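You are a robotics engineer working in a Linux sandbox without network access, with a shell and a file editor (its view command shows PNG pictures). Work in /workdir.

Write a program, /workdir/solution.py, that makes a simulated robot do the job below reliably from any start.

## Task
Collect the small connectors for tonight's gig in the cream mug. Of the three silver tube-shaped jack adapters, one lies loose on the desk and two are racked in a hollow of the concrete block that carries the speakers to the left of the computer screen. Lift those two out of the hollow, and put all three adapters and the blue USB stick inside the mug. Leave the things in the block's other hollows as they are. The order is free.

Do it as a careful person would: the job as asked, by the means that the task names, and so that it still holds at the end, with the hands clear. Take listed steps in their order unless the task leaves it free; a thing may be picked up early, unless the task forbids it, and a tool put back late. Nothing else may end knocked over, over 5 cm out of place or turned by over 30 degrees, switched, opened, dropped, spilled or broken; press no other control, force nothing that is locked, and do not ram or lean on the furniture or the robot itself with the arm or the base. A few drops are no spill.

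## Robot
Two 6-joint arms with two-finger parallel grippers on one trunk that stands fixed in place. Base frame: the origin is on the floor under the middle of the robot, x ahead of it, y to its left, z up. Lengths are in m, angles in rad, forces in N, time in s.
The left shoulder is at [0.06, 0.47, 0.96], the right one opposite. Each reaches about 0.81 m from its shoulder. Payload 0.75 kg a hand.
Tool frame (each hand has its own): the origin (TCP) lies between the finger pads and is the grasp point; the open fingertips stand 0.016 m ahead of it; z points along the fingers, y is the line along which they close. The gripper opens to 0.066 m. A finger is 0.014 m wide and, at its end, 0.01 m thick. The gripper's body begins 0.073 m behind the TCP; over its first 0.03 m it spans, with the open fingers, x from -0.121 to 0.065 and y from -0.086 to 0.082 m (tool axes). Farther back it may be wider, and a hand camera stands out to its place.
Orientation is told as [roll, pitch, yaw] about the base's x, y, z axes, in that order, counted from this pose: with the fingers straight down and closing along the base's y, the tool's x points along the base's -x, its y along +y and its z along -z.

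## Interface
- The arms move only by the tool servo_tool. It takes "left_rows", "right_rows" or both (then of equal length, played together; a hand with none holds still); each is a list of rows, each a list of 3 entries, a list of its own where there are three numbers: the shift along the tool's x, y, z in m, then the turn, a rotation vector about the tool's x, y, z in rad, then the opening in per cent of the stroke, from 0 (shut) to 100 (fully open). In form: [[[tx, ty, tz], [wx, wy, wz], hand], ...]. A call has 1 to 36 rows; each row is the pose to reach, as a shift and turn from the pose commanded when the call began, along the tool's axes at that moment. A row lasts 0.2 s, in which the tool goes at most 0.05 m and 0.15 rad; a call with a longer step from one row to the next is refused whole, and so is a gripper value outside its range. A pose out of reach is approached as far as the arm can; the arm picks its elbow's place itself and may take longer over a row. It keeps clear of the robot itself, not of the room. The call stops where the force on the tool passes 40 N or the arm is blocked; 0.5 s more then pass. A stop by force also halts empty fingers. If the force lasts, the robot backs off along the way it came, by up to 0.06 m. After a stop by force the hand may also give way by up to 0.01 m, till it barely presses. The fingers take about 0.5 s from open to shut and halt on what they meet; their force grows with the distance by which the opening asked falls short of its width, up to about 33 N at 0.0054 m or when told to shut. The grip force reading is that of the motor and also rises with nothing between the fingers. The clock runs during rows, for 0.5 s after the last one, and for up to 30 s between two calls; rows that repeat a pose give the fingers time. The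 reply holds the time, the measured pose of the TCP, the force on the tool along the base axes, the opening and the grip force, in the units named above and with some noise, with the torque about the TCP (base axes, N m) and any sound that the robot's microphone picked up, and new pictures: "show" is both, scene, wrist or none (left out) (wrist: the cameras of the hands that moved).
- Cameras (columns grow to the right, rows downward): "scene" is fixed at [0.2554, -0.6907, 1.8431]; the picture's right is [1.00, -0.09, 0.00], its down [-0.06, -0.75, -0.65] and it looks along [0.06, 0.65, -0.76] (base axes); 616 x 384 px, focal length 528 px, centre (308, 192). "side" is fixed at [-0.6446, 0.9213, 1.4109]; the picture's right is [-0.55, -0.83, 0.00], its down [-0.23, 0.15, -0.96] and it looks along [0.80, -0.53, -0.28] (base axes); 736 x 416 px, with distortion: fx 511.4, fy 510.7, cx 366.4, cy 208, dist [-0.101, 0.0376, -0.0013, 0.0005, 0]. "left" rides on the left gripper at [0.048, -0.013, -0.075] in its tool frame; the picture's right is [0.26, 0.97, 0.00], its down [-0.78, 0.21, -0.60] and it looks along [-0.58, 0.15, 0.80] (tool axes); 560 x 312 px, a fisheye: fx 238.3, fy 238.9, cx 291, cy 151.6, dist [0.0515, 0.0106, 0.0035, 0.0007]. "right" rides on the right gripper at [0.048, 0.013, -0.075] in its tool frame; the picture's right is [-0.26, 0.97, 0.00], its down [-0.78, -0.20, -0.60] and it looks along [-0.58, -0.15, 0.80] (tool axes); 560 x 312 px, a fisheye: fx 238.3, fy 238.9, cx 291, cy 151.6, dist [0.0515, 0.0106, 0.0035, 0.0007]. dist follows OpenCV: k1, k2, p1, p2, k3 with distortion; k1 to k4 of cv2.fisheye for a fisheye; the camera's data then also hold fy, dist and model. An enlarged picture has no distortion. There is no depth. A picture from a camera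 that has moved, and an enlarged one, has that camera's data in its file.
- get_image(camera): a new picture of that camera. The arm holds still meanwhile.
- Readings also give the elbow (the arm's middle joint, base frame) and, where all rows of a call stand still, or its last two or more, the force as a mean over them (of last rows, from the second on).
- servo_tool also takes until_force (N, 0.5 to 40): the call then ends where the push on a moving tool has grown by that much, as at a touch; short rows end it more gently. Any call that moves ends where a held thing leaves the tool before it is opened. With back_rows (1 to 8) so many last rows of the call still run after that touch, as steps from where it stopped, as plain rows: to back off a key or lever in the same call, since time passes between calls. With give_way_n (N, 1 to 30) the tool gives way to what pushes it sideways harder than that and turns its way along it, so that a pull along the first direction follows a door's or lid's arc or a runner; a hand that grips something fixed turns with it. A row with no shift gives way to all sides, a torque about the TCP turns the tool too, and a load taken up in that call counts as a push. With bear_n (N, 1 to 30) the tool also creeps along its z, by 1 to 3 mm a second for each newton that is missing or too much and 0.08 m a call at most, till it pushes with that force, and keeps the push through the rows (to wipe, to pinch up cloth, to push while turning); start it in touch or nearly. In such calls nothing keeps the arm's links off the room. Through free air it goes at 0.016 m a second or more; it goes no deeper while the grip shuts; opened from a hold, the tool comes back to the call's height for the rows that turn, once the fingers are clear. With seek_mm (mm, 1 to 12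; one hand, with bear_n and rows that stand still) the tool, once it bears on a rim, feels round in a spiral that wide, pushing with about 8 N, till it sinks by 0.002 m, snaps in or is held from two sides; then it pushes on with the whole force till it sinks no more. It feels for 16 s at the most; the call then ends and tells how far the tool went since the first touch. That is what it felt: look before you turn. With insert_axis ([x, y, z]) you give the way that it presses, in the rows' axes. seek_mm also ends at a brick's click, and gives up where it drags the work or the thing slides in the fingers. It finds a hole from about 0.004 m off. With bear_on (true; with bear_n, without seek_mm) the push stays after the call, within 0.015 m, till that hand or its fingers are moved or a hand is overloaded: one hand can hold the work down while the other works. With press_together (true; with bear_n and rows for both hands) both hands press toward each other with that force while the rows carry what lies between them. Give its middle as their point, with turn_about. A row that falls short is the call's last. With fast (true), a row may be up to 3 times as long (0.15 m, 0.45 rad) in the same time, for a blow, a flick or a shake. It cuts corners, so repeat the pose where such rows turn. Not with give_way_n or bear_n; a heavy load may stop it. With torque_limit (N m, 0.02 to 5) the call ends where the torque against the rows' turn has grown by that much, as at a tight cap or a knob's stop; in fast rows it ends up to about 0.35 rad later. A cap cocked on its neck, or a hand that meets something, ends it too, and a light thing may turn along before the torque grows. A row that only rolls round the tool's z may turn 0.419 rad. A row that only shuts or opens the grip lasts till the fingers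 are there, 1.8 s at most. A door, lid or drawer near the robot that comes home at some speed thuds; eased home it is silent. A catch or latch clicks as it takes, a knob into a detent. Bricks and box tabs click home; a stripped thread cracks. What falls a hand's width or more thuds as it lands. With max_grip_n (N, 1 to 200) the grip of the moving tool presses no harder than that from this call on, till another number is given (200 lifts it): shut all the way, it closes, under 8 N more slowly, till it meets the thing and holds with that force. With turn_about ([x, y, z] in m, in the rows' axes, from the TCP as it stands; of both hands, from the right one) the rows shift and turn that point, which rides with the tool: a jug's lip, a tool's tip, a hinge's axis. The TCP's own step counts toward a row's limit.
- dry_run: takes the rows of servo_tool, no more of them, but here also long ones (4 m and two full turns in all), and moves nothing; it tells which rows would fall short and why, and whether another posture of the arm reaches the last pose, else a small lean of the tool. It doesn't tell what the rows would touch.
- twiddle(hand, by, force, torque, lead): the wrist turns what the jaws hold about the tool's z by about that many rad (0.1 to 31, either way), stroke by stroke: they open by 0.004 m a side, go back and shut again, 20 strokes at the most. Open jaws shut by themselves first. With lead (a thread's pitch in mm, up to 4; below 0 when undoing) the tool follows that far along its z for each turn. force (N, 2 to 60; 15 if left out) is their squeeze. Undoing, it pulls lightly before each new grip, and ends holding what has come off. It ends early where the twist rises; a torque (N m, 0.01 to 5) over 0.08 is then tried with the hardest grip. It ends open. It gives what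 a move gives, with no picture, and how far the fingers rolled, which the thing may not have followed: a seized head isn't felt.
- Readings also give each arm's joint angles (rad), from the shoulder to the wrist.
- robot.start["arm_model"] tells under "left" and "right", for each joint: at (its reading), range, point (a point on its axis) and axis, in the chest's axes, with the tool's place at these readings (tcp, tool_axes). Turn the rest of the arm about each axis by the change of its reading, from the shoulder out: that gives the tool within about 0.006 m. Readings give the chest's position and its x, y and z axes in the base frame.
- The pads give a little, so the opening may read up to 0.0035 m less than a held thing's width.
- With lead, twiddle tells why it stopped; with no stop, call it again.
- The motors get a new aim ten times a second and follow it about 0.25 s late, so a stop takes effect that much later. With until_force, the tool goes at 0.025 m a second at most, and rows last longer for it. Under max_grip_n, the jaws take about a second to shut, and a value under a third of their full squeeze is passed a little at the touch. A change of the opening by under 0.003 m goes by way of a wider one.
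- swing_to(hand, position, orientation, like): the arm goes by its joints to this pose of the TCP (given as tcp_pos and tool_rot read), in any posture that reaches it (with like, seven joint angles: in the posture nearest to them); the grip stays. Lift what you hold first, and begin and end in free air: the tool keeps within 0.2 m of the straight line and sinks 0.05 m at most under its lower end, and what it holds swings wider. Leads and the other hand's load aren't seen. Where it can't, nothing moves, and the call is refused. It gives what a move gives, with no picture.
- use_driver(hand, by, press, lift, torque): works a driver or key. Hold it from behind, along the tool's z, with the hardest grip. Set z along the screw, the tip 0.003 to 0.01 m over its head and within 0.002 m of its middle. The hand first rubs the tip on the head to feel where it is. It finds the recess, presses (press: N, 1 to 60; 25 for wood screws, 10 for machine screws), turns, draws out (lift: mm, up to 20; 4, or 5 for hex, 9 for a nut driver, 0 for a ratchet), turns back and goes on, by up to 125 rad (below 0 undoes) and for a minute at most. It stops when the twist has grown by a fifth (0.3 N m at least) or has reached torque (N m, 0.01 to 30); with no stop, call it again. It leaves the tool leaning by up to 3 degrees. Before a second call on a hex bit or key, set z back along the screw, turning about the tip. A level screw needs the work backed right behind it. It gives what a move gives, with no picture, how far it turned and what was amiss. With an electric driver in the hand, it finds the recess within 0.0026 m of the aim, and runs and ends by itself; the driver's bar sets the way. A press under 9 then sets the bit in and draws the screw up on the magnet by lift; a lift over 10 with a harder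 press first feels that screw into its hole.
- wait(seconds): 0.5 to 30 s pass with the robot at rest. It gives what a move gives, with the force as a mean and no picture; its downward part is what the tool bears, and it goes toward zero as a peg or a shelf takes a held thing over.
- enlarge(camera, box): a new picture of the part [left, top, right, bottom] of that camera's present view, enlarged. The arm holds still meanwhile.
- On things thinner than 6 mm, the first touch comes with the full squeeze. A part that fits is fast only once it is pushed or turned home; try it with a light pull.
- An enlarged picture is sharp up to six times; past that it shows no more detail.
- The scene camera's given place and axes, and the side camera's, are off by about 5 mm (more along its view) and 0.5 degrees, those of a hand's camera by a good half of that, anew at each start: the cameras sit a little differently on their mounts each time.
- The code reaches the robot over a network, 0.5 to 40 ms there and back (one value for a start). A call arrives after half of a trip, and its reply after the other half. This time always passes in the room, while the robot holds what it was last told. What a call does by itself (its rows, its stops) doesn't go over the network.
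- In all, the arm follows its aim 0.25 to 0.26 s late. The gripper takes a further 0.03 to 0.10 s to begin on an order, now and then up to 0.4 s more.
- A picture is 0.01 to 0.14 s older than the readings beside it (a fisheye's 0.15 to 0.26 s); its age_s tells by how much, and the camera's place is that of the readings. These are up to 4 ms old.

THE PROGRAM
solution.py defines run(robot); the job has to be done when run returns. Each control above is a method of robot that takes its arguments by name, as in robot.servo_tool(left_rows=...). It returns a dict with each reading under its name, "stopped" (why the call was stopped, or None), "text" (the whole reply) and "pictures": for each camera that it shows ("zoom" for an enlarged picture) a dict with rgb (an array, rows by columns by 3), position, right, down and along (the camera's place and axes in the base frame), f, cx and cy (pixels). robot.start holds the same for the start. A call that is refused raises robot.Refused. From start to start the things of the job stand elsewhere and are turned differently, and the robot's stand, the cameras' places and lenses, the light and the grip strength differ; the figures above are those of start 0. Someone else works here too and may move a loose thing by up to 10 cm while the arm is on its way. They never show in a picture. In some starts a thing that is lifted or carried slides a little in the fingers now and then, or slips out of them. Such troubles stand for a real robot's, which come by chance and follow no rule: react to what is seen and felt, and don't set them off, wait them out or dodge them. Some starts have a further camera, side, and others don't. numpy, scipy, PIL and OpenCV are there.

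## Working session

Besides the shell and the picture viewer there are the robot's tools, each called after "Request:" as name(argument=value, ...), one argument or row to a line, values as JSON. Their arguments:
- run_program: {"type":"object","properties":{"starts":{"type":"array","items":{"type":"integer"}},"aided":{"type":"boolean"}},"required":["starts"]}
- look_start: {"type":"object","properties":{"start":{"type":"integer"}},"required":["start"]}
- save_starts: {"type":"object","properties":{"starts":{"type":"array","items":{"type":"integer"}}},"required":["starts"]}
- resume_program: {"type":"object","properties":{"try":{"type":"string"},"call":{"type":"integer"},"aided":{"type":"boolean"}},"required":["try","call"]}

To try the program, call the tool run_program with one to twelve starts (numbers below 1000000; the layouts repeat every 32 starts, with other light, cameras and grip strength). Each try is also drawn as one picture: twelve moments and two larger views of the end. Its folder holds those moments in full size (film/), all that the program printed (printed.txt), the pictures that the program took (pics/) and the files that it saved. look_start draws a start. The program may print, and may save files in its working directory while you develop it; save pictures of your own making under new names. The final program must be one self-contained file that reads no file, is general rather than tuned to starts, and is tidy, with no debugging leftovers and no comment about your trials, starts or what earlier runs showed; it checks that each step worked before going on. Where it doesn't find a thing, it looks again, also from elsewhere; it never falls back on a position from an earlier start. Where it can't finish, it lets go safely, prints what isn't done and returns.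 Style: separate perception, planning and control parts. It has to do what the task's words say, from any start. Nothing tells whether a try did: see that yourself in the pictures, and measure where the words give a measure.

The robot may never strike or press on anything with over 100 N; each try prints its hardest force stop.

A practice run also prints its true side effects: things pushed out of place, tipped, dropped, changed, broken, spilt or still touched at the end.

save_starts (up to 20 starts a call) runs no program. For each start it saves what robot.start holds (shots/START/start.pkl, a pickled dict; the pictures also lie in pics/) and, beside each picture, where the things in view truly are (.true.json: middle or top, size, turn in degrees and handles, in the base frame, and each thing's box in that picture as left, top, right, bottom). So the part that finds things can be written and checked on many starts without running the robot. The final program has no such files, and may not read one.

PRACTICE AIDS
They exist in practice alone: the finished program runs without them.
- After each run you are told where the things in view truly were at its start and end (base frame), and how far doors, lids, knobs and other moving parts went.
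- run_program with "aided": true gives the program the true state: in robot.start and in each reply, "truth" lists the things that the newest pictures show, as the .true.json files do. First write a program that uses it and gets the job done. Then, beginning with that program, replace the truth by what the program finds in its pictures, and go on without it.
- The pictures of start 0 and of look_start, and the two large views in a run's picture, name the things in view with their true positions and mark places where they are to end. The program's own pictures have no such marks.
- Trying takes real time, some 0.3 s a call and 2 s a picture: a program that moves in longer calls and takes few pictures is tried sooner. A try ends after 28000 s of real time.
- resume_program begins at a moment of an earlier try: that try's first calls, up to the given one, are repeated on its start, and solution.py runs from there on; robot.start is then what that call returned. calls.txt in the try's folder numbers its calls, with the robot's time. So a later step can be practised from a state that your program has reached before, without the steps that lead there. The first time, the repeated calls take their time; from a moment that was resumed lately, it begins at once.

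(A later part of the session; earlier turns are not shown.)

```bash
cd /workdir && cat src/10_geometry.py src/25_block.py
```

```text
"""Collect three jack adapters and a USB stick in the mug.

The left arm does the work. Its readings are a few degrees off, so every close
move is steered by the hand camera, against the outline of a known shape.
The parts are: geometry, perception, planning, control and the job itself.
Lengths are in m, angles in rad; a pose is a 4 x 4 matrix.
"""
import contextlib
import dataclasses
import functools
import itertools

import cv2
import numpy as np
from scipy.spatial.transform import Rotation

# =============================================================================
# Geometry: poses, the arm, and the shapes of the hand and of the things
# =============================================================================

X, Y, Z = np.eye(3)
DEG = np.pi / 180
FINGERS_DOWN = np.diag([-1.0, 1.0, -1.0])


def unit(vector):
    return vector / np.linalg.norm(vector, axis=-1, keepdims=True)


def turn(vector):
    return Rotation.from_rotvec(vector).as_matrix()


def turn_vector(rotation):
    return Rotation.from_matrix(rotation).as_rotvec()


def pose(position=(0, 0, 0), rotation=np.eye(3)):
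    matrix = np.eye(4)
    matrix[:3, :3], matrix[:3, 3] = rotation, position
    return matrix


def nudge(change):
    """The pose for six numbers: a shift and a rotation vector."""
    return pose(change[:3], turn(change[3:6]))


def level_pose(position, heading):
    return pose(position, turn(heading * Z))


def inverse(matrix):
    return pose(-matrix[:3, 3] @ matrix[:3, :3], matrix[:3, :3].T)


def place(matrix, points):
    return np.asarray(points) @ matrix[:3, :3].T + matrix[:3, 3]


def shifted(matrix, shift):
    return pose(shift) @ matrix


def heading_of(vector):
    return np.arctan2(vector[1], vector[0])


def pointing(heading, dip, roll=0.0):
    """Tool axes with the fingers along a heading, dipped below the level.

    At roll 0 the fingers close sideways and the camera hangs below them.
    """
    return turn(heading * Z) @ turn((np.pi / 2 + dip) * Y) @ turn(roll * Z)


def straight_line(start, end, step, angle_step=None, first=False):
    """Poses from just after start, or with first from start itself, up to end."""
    shift, twist = end[:3, 3] - start[:3, 3], turn_vector(start[:3, :3].T @ end[:3, :3])
    count = int(max(np.linalg.norm(shift) / step, np.linalg.norm(twist) / (angle_step or 4 * step))) + 1
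    return [pose(start[:3, 3] + share * shift, start[:3, :3] @ turn(share * twist))
            for share in np.linspace(0, 1, count + 1)[0 if first else 1:]]


def lattice(*axes):
    return np.stack(np.meshgrid(*axes, indexing="ij"), -1).reshape(-1, len(axes))


def span(low, high, step):
    return np.linspace(low, high, int(round((high - low) / step)) + 1)


def box_points(low, high, step):
    """Points all over the faces of a box; step is one length, or one for each axis."""
    counts = (np.subtract(high, low) / step).astype(int) + 2
    points = lattice(*map(np.linspace, low, high, counts))
    return points[((points == low) | (points == high)).any(1)]


def corner_distance(*beyond):
    """The signed distance from a solid, given how far a point is beyond each of its faces."""
    beyond = np.array(np.broadcast_arrays(*beyond))
    return np.linalg.norm(np.maximum(beyond, 0), axis=0) + np.minimum(beyond.max(0), 0)


def box_distance(points, low, high):
    return corner_distance(*np.moveaxis(np.maximum(low - points, points - high), -1, 0))


def circle(radius, height=0.0, count=48):
    angle = np.arange(count) * 2 * np.pi / count
    return np.column_stack([radius * np.cos(angle), radius * np.sin(angle), height + 0 * angle])


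# --- the arm -----------------------------------------------------------------

SHOULDER = {"left": np.array([0.06, 0.47, 0.96]), "right": np.array([0.06, -0.47, 0.96])}
UPPER_ARM = np.array([0.0596, 0.0, 0.3])
FOREARM = 0.3
WRIST_TO_TCP = 0.1997
JOINT_LOW = np.array([-3.054, -1.815, 0.035, -3.054, -1.833, -3.054])
JOINT_HIGH = np.array([3.054, 1.222, 3.107, 3.054, 2.199, 3.054])


def arm_points(joints, side="left"):
    """The elbow, the wrist and the tool pose for six joint angles."""
    upper = turn(-joints[0] * Z) @ turn(joints[1] * Y)
    fore = upper @ turn(joints[2] * Y)
    tool = fore @ turn(-joints[3] * Z) @ turn(joints[4] * Y) @ turn(-joints[5] * Z)
    elbow = SHOULDER[side] + upper @ UPPER_ARM
    wrist = elbow + FOREARM * fore[:, 2]
    return elbow, wrist, pose(wrist + WRIST_TO_TCP * tool[:, 2], tool)


def tool_pose(joints, side="left"):
    return arm_points(joints, side)[2]


def joint_angles(tool, side="left"):
    """The joint angles of the elbow-up posture for a tool pose, or None."""
    wrist = tool[:3, 3] - WRIST_TO_TCP * tool[:3, 2] - SHOULDER[side]
    upper = np.linalg.norm(UPPER_ARM)
    cosine = (wrist @ wrist - upper ** 2 - FOREARM ** 2) / (2 * upper * FOREARM)
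    if abs(cosine) > 1:
        return None
    bend, crank = np.arccos(cosine), np.arctan2(UPPER_ARM[0], UPPER_ARM[2])
    lean = (np.arctan2(np.hypot(*wrist[:2]), wrist[2])
            - np.arctan2(FOREARM * np.sin(bend), upper + FOREARM * cosine))
    heading = heading_of(wrist)
    rest = (turn(heading * Z) @ turn((lean + bend) * Y)).T @ tool[:3, :3]
    return np.array([-heading, lean - crank, bend + crank, -np.arctan2(rest[1, 2], rest[0, 2]),
                     np.arccos(np.clip(rest[2, 2], -1, 1)), -np.arctan2(rest[2, 1], -rest[2, 0])])


# --- the hand (tool frame) ---------------------------------------------------

STROKE = 0.066
TIP = np.array([0.0, 0.0, 0.016])           # midway between the fingertips
HEEL = TIP + 0.007 * X                      # the tips' edge on the camera's side
CAMERA = np.array([0.048, -0.013, -0.075])
FREE_SIGHT = unit(np.array([-0.27, 0.06, 0.96]))    # the middle of what it sees past the fingers
HAND_BODY = np.vstack([
    box_points((-0.022, -0.082, -0.103), (0.022, 0.082, -0.073), 0.02),     # the fingers' rail
    box_points((-0.121, -0.025, -0.135), (-0.03, 0.025, -0.09), 0.02),      # the bracket
    box_points((0.02, -0.028, -0.095), (0.066, 0.002, -0.068), 0.02),       # the camera
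    *[circle(0.038, -back, 10) for back in (0.12, 0.15, 0.18, 0.21)]])      # the wrist
FINGER = np.vstack([        # the room that a finger needs, with y counted from its inner face
    box_points((-0.007, 0, -0.016), (0.007, 0.01, 0.016), (0.02, 0.03, 0.003)),
    box_points((-0.0083, 0, -0.021), (0.0083, 0.0163, -0.016), (0.02, 0.03, 0.003)),
    box_points((-0.0183, 0, -0.042), (0.0156, 0.0242, -0.021), (0.02, 0.03, 0.003)),
    box_points((-0.028, 0, -0.073), (0.027, 0.028, -0.042), (0.02, 0.03, 0.016))])


def fingers(opening):
    return np.vstack([(FINGER + opening / 2 * Y) * [1, side, 1] for side in (1, -1)])


def hand_points(opening):
    return np.vstack([fingers(opening), HAND_BODY])


def finger_edge(back, opening, finger, camera_side, outer):
    """Points on one of the four long edges that a finger shows, so far back from its tip."""
    back = np.asarray(back, float)
    x = 0.0093 + 0.195 * back if camera_side else -0.0007 - 0.365 * back
    y = 0.0003 + 0.442 * back if outer else -0.0002 + 0.098 * back
    return TIP + np.column_stack([x, finger * (opening / 2 + y), -back])


def finger_hull(opening, finger):
    """Points round all that a finger hides."""
    back = span(0, 0.054, 0.003)
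    edges = [finger_edge(back, opening, finger, *kind) for kind in itertools.product((True, False), repeat=2)]
    root = lattice((-0.0272, 0.0275), (0.007, 0.017, 0.027), (-0.045, -0.05, -0.055))
    foot = lattice((-0.0237, 0.0183), (0.008, 0.027), (-0.062, -0.071))
    return np.vstack(edges + [(np.vstack([root, foot]) + opening / 2 * Y) * [1, finger, 1]])


# --- the block (its frame: x into the hollows, y to the left, z up; the origin
#     is on the floor of the leftmost hollow, in the middle of its mouth) ------

HOLLOWS = ((0.0, 0.0407), (-0.1082, 0.0425), (-0.2173, 0.0412))     # middle, half width
HOLLOW_HEIGHT = 0.0498
HOLLOW_FILLET = 0.0167
HOLLOW_FLOOR = 0.0008
HOLLOW_ROOM = ((-1, -0.0415, HOLLOW_FLOOR), (1, 0.0415, 0.0486))    # what the leftmost one leaves the fingers
BLOCK_SIDES = (-0.305, 0.0916)
BLOCK_FOOT, BLOCK_TOP = -0.022, 0.070


def hollow_outline(middle, half_width, step=0.003):
    """The mouth of a hollow, as a closed run of points."""
    corners = []
    for quarter, (left, up) in enumerate(((1, 1), (-1, 1), (-1, -1), (1, -1))):
        angle = np.linspace(quarter, quarter + 1, 12) * np.pi / 2
        centre = np.array([left * (half_width - HOLLOW_FILLET), up * (HOLLOW_HEIGHT / 2 - HOLLOW_FILLET)])
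        corners.append(centre + HOLLOW_FILLET * np.column_stack([np.cos(angle), np.sin(angle)]))
    loop = np.vstack(corners + corners[:1])[:49] + [middle, HOLLOW_HEIGHT / 2]
    run = np.r_[0, np.cumsum(np.linalg.norm(np.diff(loop, axis=0), axis=1))]
    at = np.arange(0, run[-1], step)
    return np.column_stack([0 * at, np.interp(at, run, loop[:, 0]), np.interp(at, run, loop[:, 1])])


def in_hollow(points):
    """How far points in the block's frame are inside the nearest hollow's walls."""
    up = np.abs(points[..., 2] - HOLLOW_HEIGHT / 2) - HOLLOW_HEIGHT / 2 + HOLLOW_FILLET
    return np.max([HOLLOW_FILLET - corner_distance(np.abs(points[..., 1] - middle) - half_width + HOLLOW_FILLET, up)
                   for middle, half_width in HOLLOWS], axis=0)


# --- the workplace (its frame: the block's origin, turned square to the desk) -

BLOCK_SKEW = 28 * DEG
DESK_LEVEL = -0.194
DESK_CORNER = (-0.283, 0.098)       # its front left one
FURNITURE = (       # turn, low corner, high corner
    (BLOCK_SKEW, (0.0, BLOCK_SIDES[0], BLOCK_FOOT), (0.3, BLOCK_SIDES[1], 0.8)),    # block and speakers
    (0.0, (0.0, -1.5, -0.05), (0.5, 0.11, -0.015)),                                 # shelf
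    (0.0, (0.0, 0.07, -0.2), (0.5, 0.11, -0.02)),                                   # its side
    (12 * DEG, (-0.085, -0.013, -0.2), (0.02, 0.09, -0.098)),                       # recorder
    (0.0, (-0.085, -1.5, -0.2), (0.2, -0.355, -0.13)),                              # audio interface
    (0.0, (-0.205, -1.5, -0.2), (0.0, -0.52, -0.17)))                               # keyboard


# --- the mug (its frame: x towards the handle, the origin under its middle) ---

MUG_HEIGHT, MUG_RADIUS, MUG_BORE = 0.095, 0.039, 0.0355
HANDLE_BOX = ((0.0, -0.009, 0.018), (0.078, 0.009, 0.088))
HANDLE_LOOP = np.array([(0.05, 0, 0.08), (0.06, 0, 0.078), (0.068, 0, 0.07), (0.072, 0, 0.056), (0.068, 0, 0.042)])


# --- the connectors (frame: x along the thing, z up; the origin is in the
#     middle of the blunt end) -------------------------------------------------

@dataclasses.dataclass(frozen=True)
class Shape:
    """A thick body with a thin plug."""
    name: str
    length: float
    body_length: float
    width: float
    height: float
    plug_width: float
    grips: tuple        # where along it the fingers may take it, best first
    blue: bool

    def parts(self):
        """The body's and the plug's box."""
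        body, plug = np.array([0, self.width, self.height]) / 2, np.array([0, self.plug_width, self.height / 2]) / 2
        return (-body, body + self.body_length * X), (self.body_length * X - plug, plug + self.length * X)

    def points(self):
        return np.vstack([box_points(low, high, 0.02) for low, high in self.parts()])


ADAPTER = Shape("jack adapter", 0.048, 0.018, 0.0125, 0.0113, 0.0064, (0.01,), False)
STICK = Shape("USB stick", 0.052, 0.040, 0.018, 0.009, 0.012, (0.021, 0.012, 0.029), True)
AXIS_HEIGHT = HOLLOW_FLOOR + ADAPTER.height / 2      # of an adapter in the hollow
BARREL_RADIUS, SOCKET_RADIUS = 0.006, 0.0018


@dataclasses.dataclass
class Connector:
    shape: Shape
    pose: np.ndarray

    def points(self):
        return place(self.pose, self.shape.points())

    def at(self, along):
        return place(self.pose, along * X)

    def middle(self):
        return self.at(self.shape.length / 2)

    def seen_from(self, frame):
        return Connector(self.shape, inverse(frame) @ self.pose)


def ring(radius, first=0.0, last=2 * np.pi, count=32):
    """Points of a circle round the x axis, counted from the top."""
    angle = np.linspace(first, last, count, endpoint=False) + (last - first) / count / 2
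    return radius * np.column_stack([0 * angle, np.sin(angle), np.cos(angle)])


# --- the block ---------------------------------------------------------------

MOUTHS = [hollow_outline(*hollow) for hollow in HOLLOWS]


def fit_block(view, guess, leeway):
    """The block's pose as this picture shows it, and the merit of the fit."""
    sight = place(inverse(guess), view.camera[:3, 3])
    cell = max(0.0015, leeway / 15)
    shifts = lattice([0], span(-leeway, leeway, cell), span(-leeway, leeway, cell))
    gap = max(cell * view.focal[0] / np.linalg.norm(sight), 1.5)
    trials = []
    for nearer, roll in lattice((-0.5, 0, 0.5), (-2, 0, 2)) * leeway if leeway > 0.01 else [(0, 0)]:
        trial = guess @ pose(nearer * unit(sight), turn(roll * X))
        curves = [view.pixels(place(trial, mouth[::2] + shifts[:, None])) for mouth in MOUTHS]
        support = edge_support(view, curves, gap, rising_step)
        trials.append((support.max(), trial @ pose(shifts[support.argmax()])))
    guess = max(trials, key=lambda pair: pair[0])[1]

    def outline(view, change):
        return [view.pixels(place(guess @ nudge(change), mouth)) for mouth in MOUTHS]

    change, merit = fit_outline([view], outline, [leeway] * 3 + [3 * leeway] * 3,
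                                (0.03, 0.03, 0.02, 0.014, 0.01, 0.007, 0.005, 0.004), rising_step)
    return guess @ nudge(change), merit


def follow_block(view, guess):
    """Fit the block near a guess, with more leeway as long as the fit is doubtful."""
    fits = []
    for leeway in (0.008, 0.015, 0.022, 0.03):
        fits.append(fit_block(view, guess, leeway))
        if fits[-1][1] > 0.8:
            break
    return max(fits, key=lambda fit: fit[1])


def find_block(view):
    """Search a picture for an upright face with the block's three hollows."""
    cell = 0.004
    across, up = span(*BLOCK_SIDES, cell), span(BLOCK_FOOT, BLOCK_TOP, cell)
    face = lattice([0], across, up)
    template = (in_hollow(face) < 0).reshape(len(across), len(up)).astype(np.float32)
    sideways, heights = span(-0.7, 0.7, cell), span(0.85, 1.2, cell)
    brightness, guesses = np.log(view.smooth.sum(-1) + 40), []
    for heading, distance in itertools.product(span(-30, 60, 10) * DEG, 0.2 * 1.05 ** np.arange(28)):
        plane = level_pose(view.camera[:3, 3] * [1, 1, 0], heading) @ pose(distance * X)
        pixels = view.pixels(place(plane, lattice([0], sideways, heights))).reshape(len(sideways), -1, 2)
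        match = cv2.matchTemplate(view.colours(pixels, brightness), template, cv2.TM_CCOEFF_NORMED)
        seen = cv2.matchTemplate(view.shows(pixels).astype(np.float32), 0 * template + 1, cv2.TM_CCORR)
        match[seen < 0.8 * template.size] = 0
        i, j = np.unravel_index(match.argmax(), match.shape)
        guess = plane @ pose([0, sideways[i] - across[0], heights[j] - up[0]])
        if np.linalg.norm(guess[:3, 3] - SHOULDER["left"]) < 0.85:
            guesses.append((match.max(), guess))
    guesses.sort(key=lambda pair: -pair[0])
    return max((fit_block(view, guess, 0.02) for _, guess in guesses[:4]), key=lambda fit: fit[1], default=(None, 0))


FACE_RIM = ring(BARREL_RADIUS, -130 * DEG, 130 * DEG)
FACE_SOCKET = ring(SOCKET_RADIUS, count=12)


def face_curves(view, middles):
    """The rim and the socket of barrel faces. The view carries the block's pose as it showed from there."""
    return [view.pixels(place(view.block, middles[..., None, :] + shape)) for shape in (FACE_RIM, FACE_SOCKET)]


def face_support(view, rim, socket):
    gap = 0.0005 * view.focal[0] / np.linalg.norm(view.block[:3, 3] - view.camera[:3, 3])
    return 0.75 * edge_support(view, [rim], gap, rising_step) + 0.25 * edge_support(view, [socket], gap)


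def shows_face(view, face):
    """Whether a picture shows a barrel's face about where it was."""
    middles = face + lattice(span(-0.004, 0.004, 0.002), *[span(-0.003, 0.003, 0.0005)] * 2)
    return face_support(view, *face_curves(view, middles)).max() > 0.35


def find_barrel_faces(views):
    """The blunt ends of adapters in the hollow: (merit, middle in the block's frame), best first."""
    places = lattice(span(-0.02, 0.135, 0.002), span(-0.035, 0.035, 0.0005), AXIS_HEIGHT + span(-0.0005, 0.0005, 0.0005))
    supports, discs, seen = [], [], 0
    for view in views:
        rim, socket = face_curves(view, places)
        supports.append(face_support(view, rim, socket))
        seen += np.minimum(view.shows(rim).mean(1) / 0.6, 1)
        discs.append((socket.mean(1), np.linalg.norm(rim[:, 0] - socket.mean(1), axis=1)))
    supports, faces = np.array(supports), []
    for _ in range(3):
        merit = supports.sum(0) / np.maximum(seen, 2)
        best = merit.argmax()
        change, _ = fit_outline(views, lambda view, change: face_curves(view, places[best] + change)[:1],
                                [0.01, 0.002, 0.0004], (0.005, 0.003, 0.002), rising_step)
        faces.append((merit[best], places[best] + change))
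        for support, (middles, radii) in zip(supports, discs):
            support[np.linalg.norm(middles - middles[best], axis=1) < 0.8 * radii[best]] = 0
    return faces
```

```bash
cd /workdir && cat src/40_planning.py
```

```text
# =============================================================================
# Planning
# =============================================================================

class Setback(Exception):
    """A step did not work, but may when it is tried again."""


class Room:
    """The workplace as last seen: the block with the furniture round it, the desk and the mug."""

    def __init__(self, block):
        self.block, self.mug = block, None

    @property
    def frame(self):
        return level_pose(self.block[:3, 3], heading_of(self.block[:3, 0]) - BLOCK_SKEW)

    @property
    def desk(self):
        """The desk's level, as the block and the mug tell it."""
        return np.mean([self.block[2, 3] + DESK_LEVEL] + ([] if self.mug is None else [self.mug[2, 3]]))

    def spot(self, ahead, left):
        return np.r_[place(self.frame, (ahead, left, 0))[:2], self.desk]

    def from_furniture(self, points, pieces=FURNITURE):
        local = place(inverse(self.frame), points)
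        return np.min([box_distance(local @ turn(skew * Z), *corners) for skew, *corners in pieces], axis=0)

    def from_mug(self, points):
        if self.mug is None:
            return np.ones(points.shape[:-1])
        local = place(inverse(self.mug), points)
        body = corner_distance(np.linalg.norm(local[..., :2], axis=-1) - MUG_RADIUS, local[..., 2] - MUG_HEIGHT)
        return np.minimum(body, box_distance(local, *HANDLE_BOX))

    def near_clearance(self, points):
        """The gap to the mug, or to the furniture, whose place is known less well."""
        return min(self.from_mug(points).min(), self.from_furniture(points).min() - 0.012)

    def travel_clearance(self, points):
        """The gap to the furniture and to a mug that may stand anywhere on the desk."""
        return min(points[:, 2].min() - self.desk - MUG_HEIGHT, self.from_furniture(points).min())

    def in_sight(self, camera, points):
        lines = np.linspace(points, camera, 30)
        return min(self.from_mug(lines).min(), self.from_furniture(lines).min()) > 0

    def on_desk(self, points):
        local = place(inverse(self.frame), points)
        return (local[:, 0] > DESK_CORNER[0]).all() and (local[:, 1] < DESK_CORNER[1]).all()


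# --- reach and routes --------------------------------------------------------

EASY_LOW = np.array([-2.8, -1.6, 0.72, -2.9, 0.2, -2.9])      # joint angles that leave room for corrections
EASY_HIGH = np.array([2.8, 1.15, 2.9, 2.9, 2.05, 2.9])
LINK = 0.04 * np.vstack([np.eye(3), -np.eye(3)])
DETOURS = ((0, 0), (0.1, 0), (0.2, 0), (0.2, 0.2), (0.35, 0.1), (0.35, 0.35), (0.5, 0.3))   # shoulder up, elbow in


def within_reach(tool):
    joints = joint_angles(tool)
    return joints is not None and (joints > EASY_LOW).all() and (joints < EASY_HIGH).all()


def strain(*tools):
    """A cost for a stretched arm, whose friction reads as a force on the hand."""
    return (max(1.0 - min(joint_angles(tool)[2] for tool in tools), 0) / 0.2) ** 2


def arm_cloud(joints, hand):
    """Points of the forearm and of a hand, given in its tool frame."""
    elbow, wrist, tool = arm_points(joints)
    return np.vstack([place(tool, hand), (np.linspace(wrist, elbow, 6)[:, None] + LINK).reshape(-1, 3)])


def cloud_at(tool, hand):
    return arm_cloud(joint_angles(tool), hand)


def backed(tool, distance):
    return tool @ pose(-distance * Z)


def lowest(tool, points):
    return place(tool, points)[:, 2].min()


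def backed_up_to(tool, hand, level):
    """The pose drawn back along the fingers until all of the hand is above a level."""
    return backed(tool, max(level - lowest(tool, hand), 0) / -tool[2, 2])


def joint_line(start, end):
    """Joint angles from start to end, close enough for one row each."""
    count = int(np.abs(end - start) @ [0.5, 0.4, 0.35, 0.2, 0.2, 0.15] / 0.05) + 3
    return np.linspace(start, end, count + 1)


def plan_route(room, start, goal, hand):
    """Joint angles from start to goal, with as small a detour as keeps the arm clear."""
    line = joint_line(start, goal)
    arch = np.sin(np.linspace(0, np.pi, len(line)))
    routes = []
    for up, inward in DETOURS:
        route = line + np.outer(arch, [0, -up, inward, 0, 0, 0])
        gaps = np.array([room.travel_clearance(arm_cloud(joints, hand)) for joints in route])
        spare = (gaps - np.linspace(*np.minimum(gaps[[0, -1]], 0.035), len(line))).min()
        if spare > -0.004:
            return route
        routes.append((spare, route))
    spare, route = max(routes, key=lambda pair: pair[0])
    if spare < -0.02:
        raise Setback("there is no free route")
    return route


def plan_view(room, spot, side=0.0):
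    """A hand pose from which the camera looks steeply down on a spot; side turns it round the spot."""
    hand, towards = hand_points(STROKE), heading_of(spot - SHOULDER["left"]) + side
    options = lattice(span(-75, 75, 15) * DEG, span(30, 100, 10) * DEG, (0.24, 0.3))
    for swing, dip, distance in sorted(options, key=lambda o: 0.5 * abs(o[0]) + abs(o[1] - 90 * DEG) + o[2]):
        axes = pointing(towards + swing, dip)
        tool = pose(spot - distance * axes @ FREE_SIGHT, axes) @ pose(-CAMERA)
        if (within_reach(tool) and room.travel_clearance(cloud_at(tool, hand)) > 0.03
                and room.from_furniture(np.linspace(place(tool, CAMERA), spot, 20)[:-3]).min() > 0):
            return tool
    return None


# --- on the desk -------------------------------------------------------------

TRAVEL_HEIGHT = MUG_HEIGHT + 0.03


@dataclasses.dataclass
class Grasp:
    """The hand's pose in the frame of a connector or of the block, its opening and the room it has."""
    tool: np.ndarray
    opening: float
    gap: float


def stand_off(tool, hand):
    """Where the approach to a grasp on the desk begins."""
    return backed_up_to(tool, hand, lowest(tool, hand) + TRAVEL_HEIGHT)


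def approach_gap(room, tool, hand, least=-np.inf):
    """The narrowest gap on the approach to a grasp; the check ends at the first one under least."""
    gap = np.inf
    for step in straight_line(tool, stand_off(tool, hand), 0.025, first=True):
        gap = min(gap, room.near_clearance(cloud_at(step, hand)) if within_reach(step) else -1)
        if gap <= least:
            break
    return gap


@functools.cache
def grasp_options(shape):
    """Ways to take a lying connector: cost, hand's axes, place along it and opening, best first.

    A skewed grasp turns the connector as the fingers close; in a leaning one a finger stands
    higher; one by the ends is only good for moving it to a place with more room.
    """
    across = lattice(span(-45, 45, 15) * DEG, shape.grips, (0.018, 0.01))
    skew, grip, play = across.T
    holds = np.column_stack([1.5 * np.abs(skew) + 3 * skew ** 2 + 30 * np.abs(grip - grip[0]) + 40 * (play[0] - play),
                             skew, grip, np.round(shape.width / np.cos(skew) + 0.012 * np.abs(np.tan(skew)) + play, 3)])
    holds = np.vstack([holds, (3.5, np.pi / 2, shape.length / 2, STROKE)])
    hold, back, dip, lean = lattice(range(len(holds)), (0, np.pi), span(60, 130, 5) * DEG, span(-20, 20, 4) * DEG).T
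    costs, skew, grip, opening = holds[hold.astype(int)].T
    axes = turn(np.outer(skew, Z)) @ turn(np.outer(lean, X)) @ turn(np.outer(back, Z)) @ turn(np.outer(np.pi / 2 + dip, Y))
    width = np.where(opening < STROKE, shape.width, shape.length)
    costs = (costs + 0.7 * np.arccos(-(axes @ unit(TIP - CAMERA))[:, 2]) ** 2 + 0.3 * np.arccos(-axes[:, 2, 2])
             + ((width + 0.01) * lean / 0.004) ** 2)
    return [(costs[i], axes[i], grip[i], opening[i]) for i in np.argsort(costs)]


def plan_desk_grasp(room, connector):
    """A grasp that is approached along the fingers, as square and as well seen as the room allows."""
    desk = connector.pose[2, 3] - connector.shape.height / 2
    best, best_cost = None, np.inf
    for cost, axes, grip, opening in grasp_options(connector.shape):
        if cost >= best_cost:
            break
        hand = hand_points(opening)
        tool = connector.pose @ pose(grip * X, axes) @ pose(-TIP)
        tool = backed(tool, (desk - lowest(tool, fingers(opening))) / -tool[2, 2])
        ends = tool, stand_off(tool, hand)
        if lowest(tool, HAND_BODY) < desk + 0.008 or not all(map(within_reach, ends)):
            continue
        cost += strain(*ends)
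        if cost < best_cost:
            least = max(0.016 - 0.007 * np.sqrt(best_cost - cost), 0)
            gap = approach_gap(room, tool, hand, least)
            if gap > least:
                best = Grasp(inverse(connector.pose) @ tool, opening, gap)
                best_cost = cost + (max(0.016 - gap, 0) / 0.007) ** 2
    if best is None:
        raise Setback(f"the hand has no room at the {connector.shape.name}")
    return best


def is_square(shape, opening):
    """Whether fingers that are this far apart hold such a connector across its body."""
    return opening < shape.width + 0.005


def as_held(connector, hand, opening):
    """A lying connector in the tool frame, once the fingers have centred and perhaps squared it."""
    if not is_square(connector.shape, opening):
        held = connector.seen_from(hand)
        return Connector(held.shape, shifted(held.pose, -held.middle()[1] * Y))
    along = unit(np.cross(hand[:3, 1], Z))
    along *= np.sign(along @ connector.pose[:3, 0])
    grip = place(hand, TIP)
    start = grip - along * ((grip - connector.at(0)) @ connector.pose[:3, 0])
    lying = level_pose(np.r_[start[:2], connector.pose[2, 3]], heading_of(along))
    return Connector(connector.shape, lying).seen_from(hand)


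def plan_put_down(room, tool, hand):
    """Where to bring a held connector down on a free part of the desk, at about its present slant."""
    spots = [room.spot(-0.19, left) for left in (-0.03, -0.13, -0.25)]
    spot = max(spots, key=lambda spot: min(room.from_mug(spot), 0.09))
    dip = np.clip(np.arccos(-tool[2, 0]), 65 * DEG, 110 * DEG)
    sides = [heading_of(spot - SHOULDER["left"]) + swing * DEG for swing in (0, 45, -45, 90, -90)]
    options = [backed_up_to(hand_at(spot, dip, side), hand, room.desk) for side in sides]
    return max(options, key=lambda option: min(approach_gap(room, option, hand), 0.02))


# --- in the mug --------------------------------------------------------------

RELEASE_PLAY = 0.005
MUG_ROOM = MUG_BORE - 0.0065    # the radius within which hand and connector may go down
MUG_KEEP_FREE = 0.035           # the height that the connectors in the mug may take up


def plan_release(room, hand, held, start):
    """The hand's pose, as a shift from the mug's foot, that takes the held connector deepest in."""
    centres = lattice(*[span(-0.03, 0.03, 0.002)] * 2)
    towards, options = heading_of(room.mug[:3, 3] - SHOULDER["left"]), []
    for dip in span(40, 130, 10) * DEG:
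        axes = pointing(0, dip)
        points, load = hand @ axes.T, held.points() @ axes.T
        outside = np.linalg.norm(points[:, :2] - centres[:, None], axis=-1) > MUG_ROOM
        rims = np.minimum(np.where(outside, points[:, 2], 1).min(1) - 0.008, load[:, 2].min() + MUG_HEIGHT - MUG_KEEP_FREE)
        best = np.argmax(rims - 0.05 * np.linalg.norm(centres - load[:, :2].mean(0), axis=1))
        depth = rims[best] - load[:, 2].mean()
        if depth > 0.004:
            entry = pose(-np.r_[centres[best], rims[best] - MUG_HEIGHT], axes)
            options += [(depth, level_pose((0, 0, 0), towards + swing) @ entry) for swing in span(-180, 165, 15) * DEG]
    best, best_cost = None, np.inf
    for depth, entry in options:
        way = release_way(room.mug, entry, hand)
        if all(map(within_reach, way)):
            gap = min(room.from_furniture(cloud_at(step, hand)).min() for step in way)
            cost = (-40 * depth + 0.2 * np.abs(joint_angles(way[0]) - start).sum()
                    + 100 * max(0.03 - gap, 0) + strain(*way))
            if gap > 0.012 and cost < best_cost:
                best, best_cost = entry, cost
    if best is None:
        raise Setback("the hand cannot get into the mug")
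    return best


def release_way(mug, entry, hand):
    """The poses on the way into the mug: in view of it, just over its rim, and inside."""
    inside, rim = shifted(entry, mug[:3, 3]), mug[2, 3] + MUG_HEIGHT
    over = shifted(inside, (rim + 0.012 - lowest(inside, hand)) * Z)
    return backed_up_to(over, hand, rim + 0.05), over, inside


# --- in the hollow (poses in the block's frame) ------------------------------

def block_clearance(points):
    """The room that points in the block's frame have at the adapters' hollow.

    A gap in front of the block counts threefold, since nothing has to slide along there.
    """
    inside, before = -box_distance(points, *HOLLOW_ROOM), -3 * points[..., 0]
    both = np.hypot(np.maximum(inside, 0), np.maximum(before, 0))
    return np.where(both > 0, both, np.maximum(inside, before))


def hand_at(spot, dip, yaw=0.0, point=HEEL):
    """The pose that brings a point of the hand, its heel unless told otherwise, to a spot."""
    return pose(spot, pointing(yaw, dip)) @ pose(-point)


AMPLE_GAP = 0.003


def raised(tool, hand):
    """The pose, lifted off the hollow's floor as far as its roof allows."""
    points = place(tool, hand)
    top = points[points[:, 0] > 0, 2].max(initial=0)
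    return shifted(tool, np.clip(HOLLOW_ROOM[1][2] - AMPLE_GAP - top, 0, 0.008) * Z)


def best_slant(room, spots, costs, point, opening, dips, best_dip, least_gap, play=lambda yaw: 1):
    """Choose a spot for a point of the hand, and a dip and yaw that leave the fingers room.

    play(yaw) is their gap to what lies between them. Gives the cost and the grasp, or None.
    """
    hand, best = np.vstack([fingers(opening), HAND_BODY[::3]]) - point, (np.inf, None)
    for dip, yaw in lattice(dips, span(-20, 20, 2) * DEG):
        tool = room.block @ hand_at(spots[0], dip, yaw, point)
        if within_reach(tool):
            points = hand @ pointing(yaw, dip).T
            near = points[points[:, 0] + spots[:, 0].max() > -AMPLE_GAP]
            gaps = np.minimum(block_clearance(spots[:, None] + near).min(1, initial=1), play(yaw))
            totals = costs + 600 * np.maximum(AMPLE_GAP - gaps, 0) + 1.5 * abs(yaw) + abs(dip - best_dip) + strain(tool) / 2
            choice = np.where(gaps > least_gap, totals, np.inf).argmin()
            if gaps[choice] > least_gap and totals[choice] < best[0]:
                best = totals[choice], Grasp(hand_at(spots[choice], dip, yaw, point), opening, gaps[choice])
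    return best


def plan_barrel_grasp(room, face, least_bite=0.006, least_gap=0.002):
    """The pose from which the fingers sink round the barrel with this face, or None if they cannot get there."""
    bite, aside = lattice(span(0.012, least_bite, -0.003), span(-0.004, 0.004, 0.001)).T
    spots = np.column_stack([face[0] + bite, face[1] + aside, np.full_like(bite, HOLLOW_FLOOR + AMPLE_GAP)])
    costs = 6000 * (bite.max() - bite) ** 2 + 40 * np.abs(aside)
    options = []
    for opening in (0.024, 0.02, 0.017):
        def play(yaw):
            return (opening - ADAPTER.width) / 2 - np.maximum(np.abs(aside), np.abs(aside - bite * np.tan(yaw)))

        options.append(best_slant(room, spots, costs, HEEL, opening, span(0, 24, 3) * DEG, 18 * DEG, least_gap, play))
    return min(options, key=lambda pair: pair[0])[1]


WAY_OUT = np.array([(0.005, -0.016), (-0.125, -0.069)])     # the heel's way past the recorder, over the bare desk
HOOK_OVERHANG = 0.0105      # how far the adapter that is to be the hook is laid over the edge
HOOK_BITE = 0.009
HOOK_OVER, HOOK_DOWN = 0.0125, 0.005    # the height of the hook's tip above the other adapter's axis


def is_hook(held):
    return held.pose[0, 0] > 0.1


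def plan_hook_grasp(room, face):
    """The grasp from below that makes the adapter at the edge point downwards from the fingers."""
    opening = 0.022
    for dip in span(-19, -11, 2) * DEG:
        tool = hand_at((min(face[0] + HOOK_BITE, -0.001), face[1], HOLLOW_FLOOR), dip)
        if within_reach(room.block @ tool):
            cloud = cloud_at(room.block @ tool, hand_points(opening))
            gap = min(room.from_mug(cloud).min(), room.from_furniture(cloud, FURNITURE[1:]).min())
            if gap > 0.004:
                return Grasp(tool, opening, gap)
    raise Setback("the hand has no room below the hollow")


def plan_hook_stroke(room, held, opening, face, aside, lower):
    """The poses over a deep barrel, down behind its shoulder, and drawn to the front; None if it is too deep."""
    tip, behind = held.at(ADAPTER.length - 0.002), span(0.012, -0.008, -0.001)
    spots = np.r_[face[:2], AXIS_HEIGHT] + [ADAPTER.body_length, aside, 0] + np.outer(behind, X)
    costs, dips = 3 * ((behind[0] - behind) / 0.008) ** 2, span(-10, 6, 1) * DEG
    (_, over), (_, down) = (best_slant(room, spots + height * Z, costs, tip, opening, dips, 0, gap)
                            for height, gap in ((HOOK_OVER, 0.003), (HOOK_DOWN - lower, 0.001)))
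    if over is None or down is None:
        return None
    return over.tool, down.tool, shifted(down.tool, (0.036 - place(down.tool, tip)[0], 0, -0.001))
```

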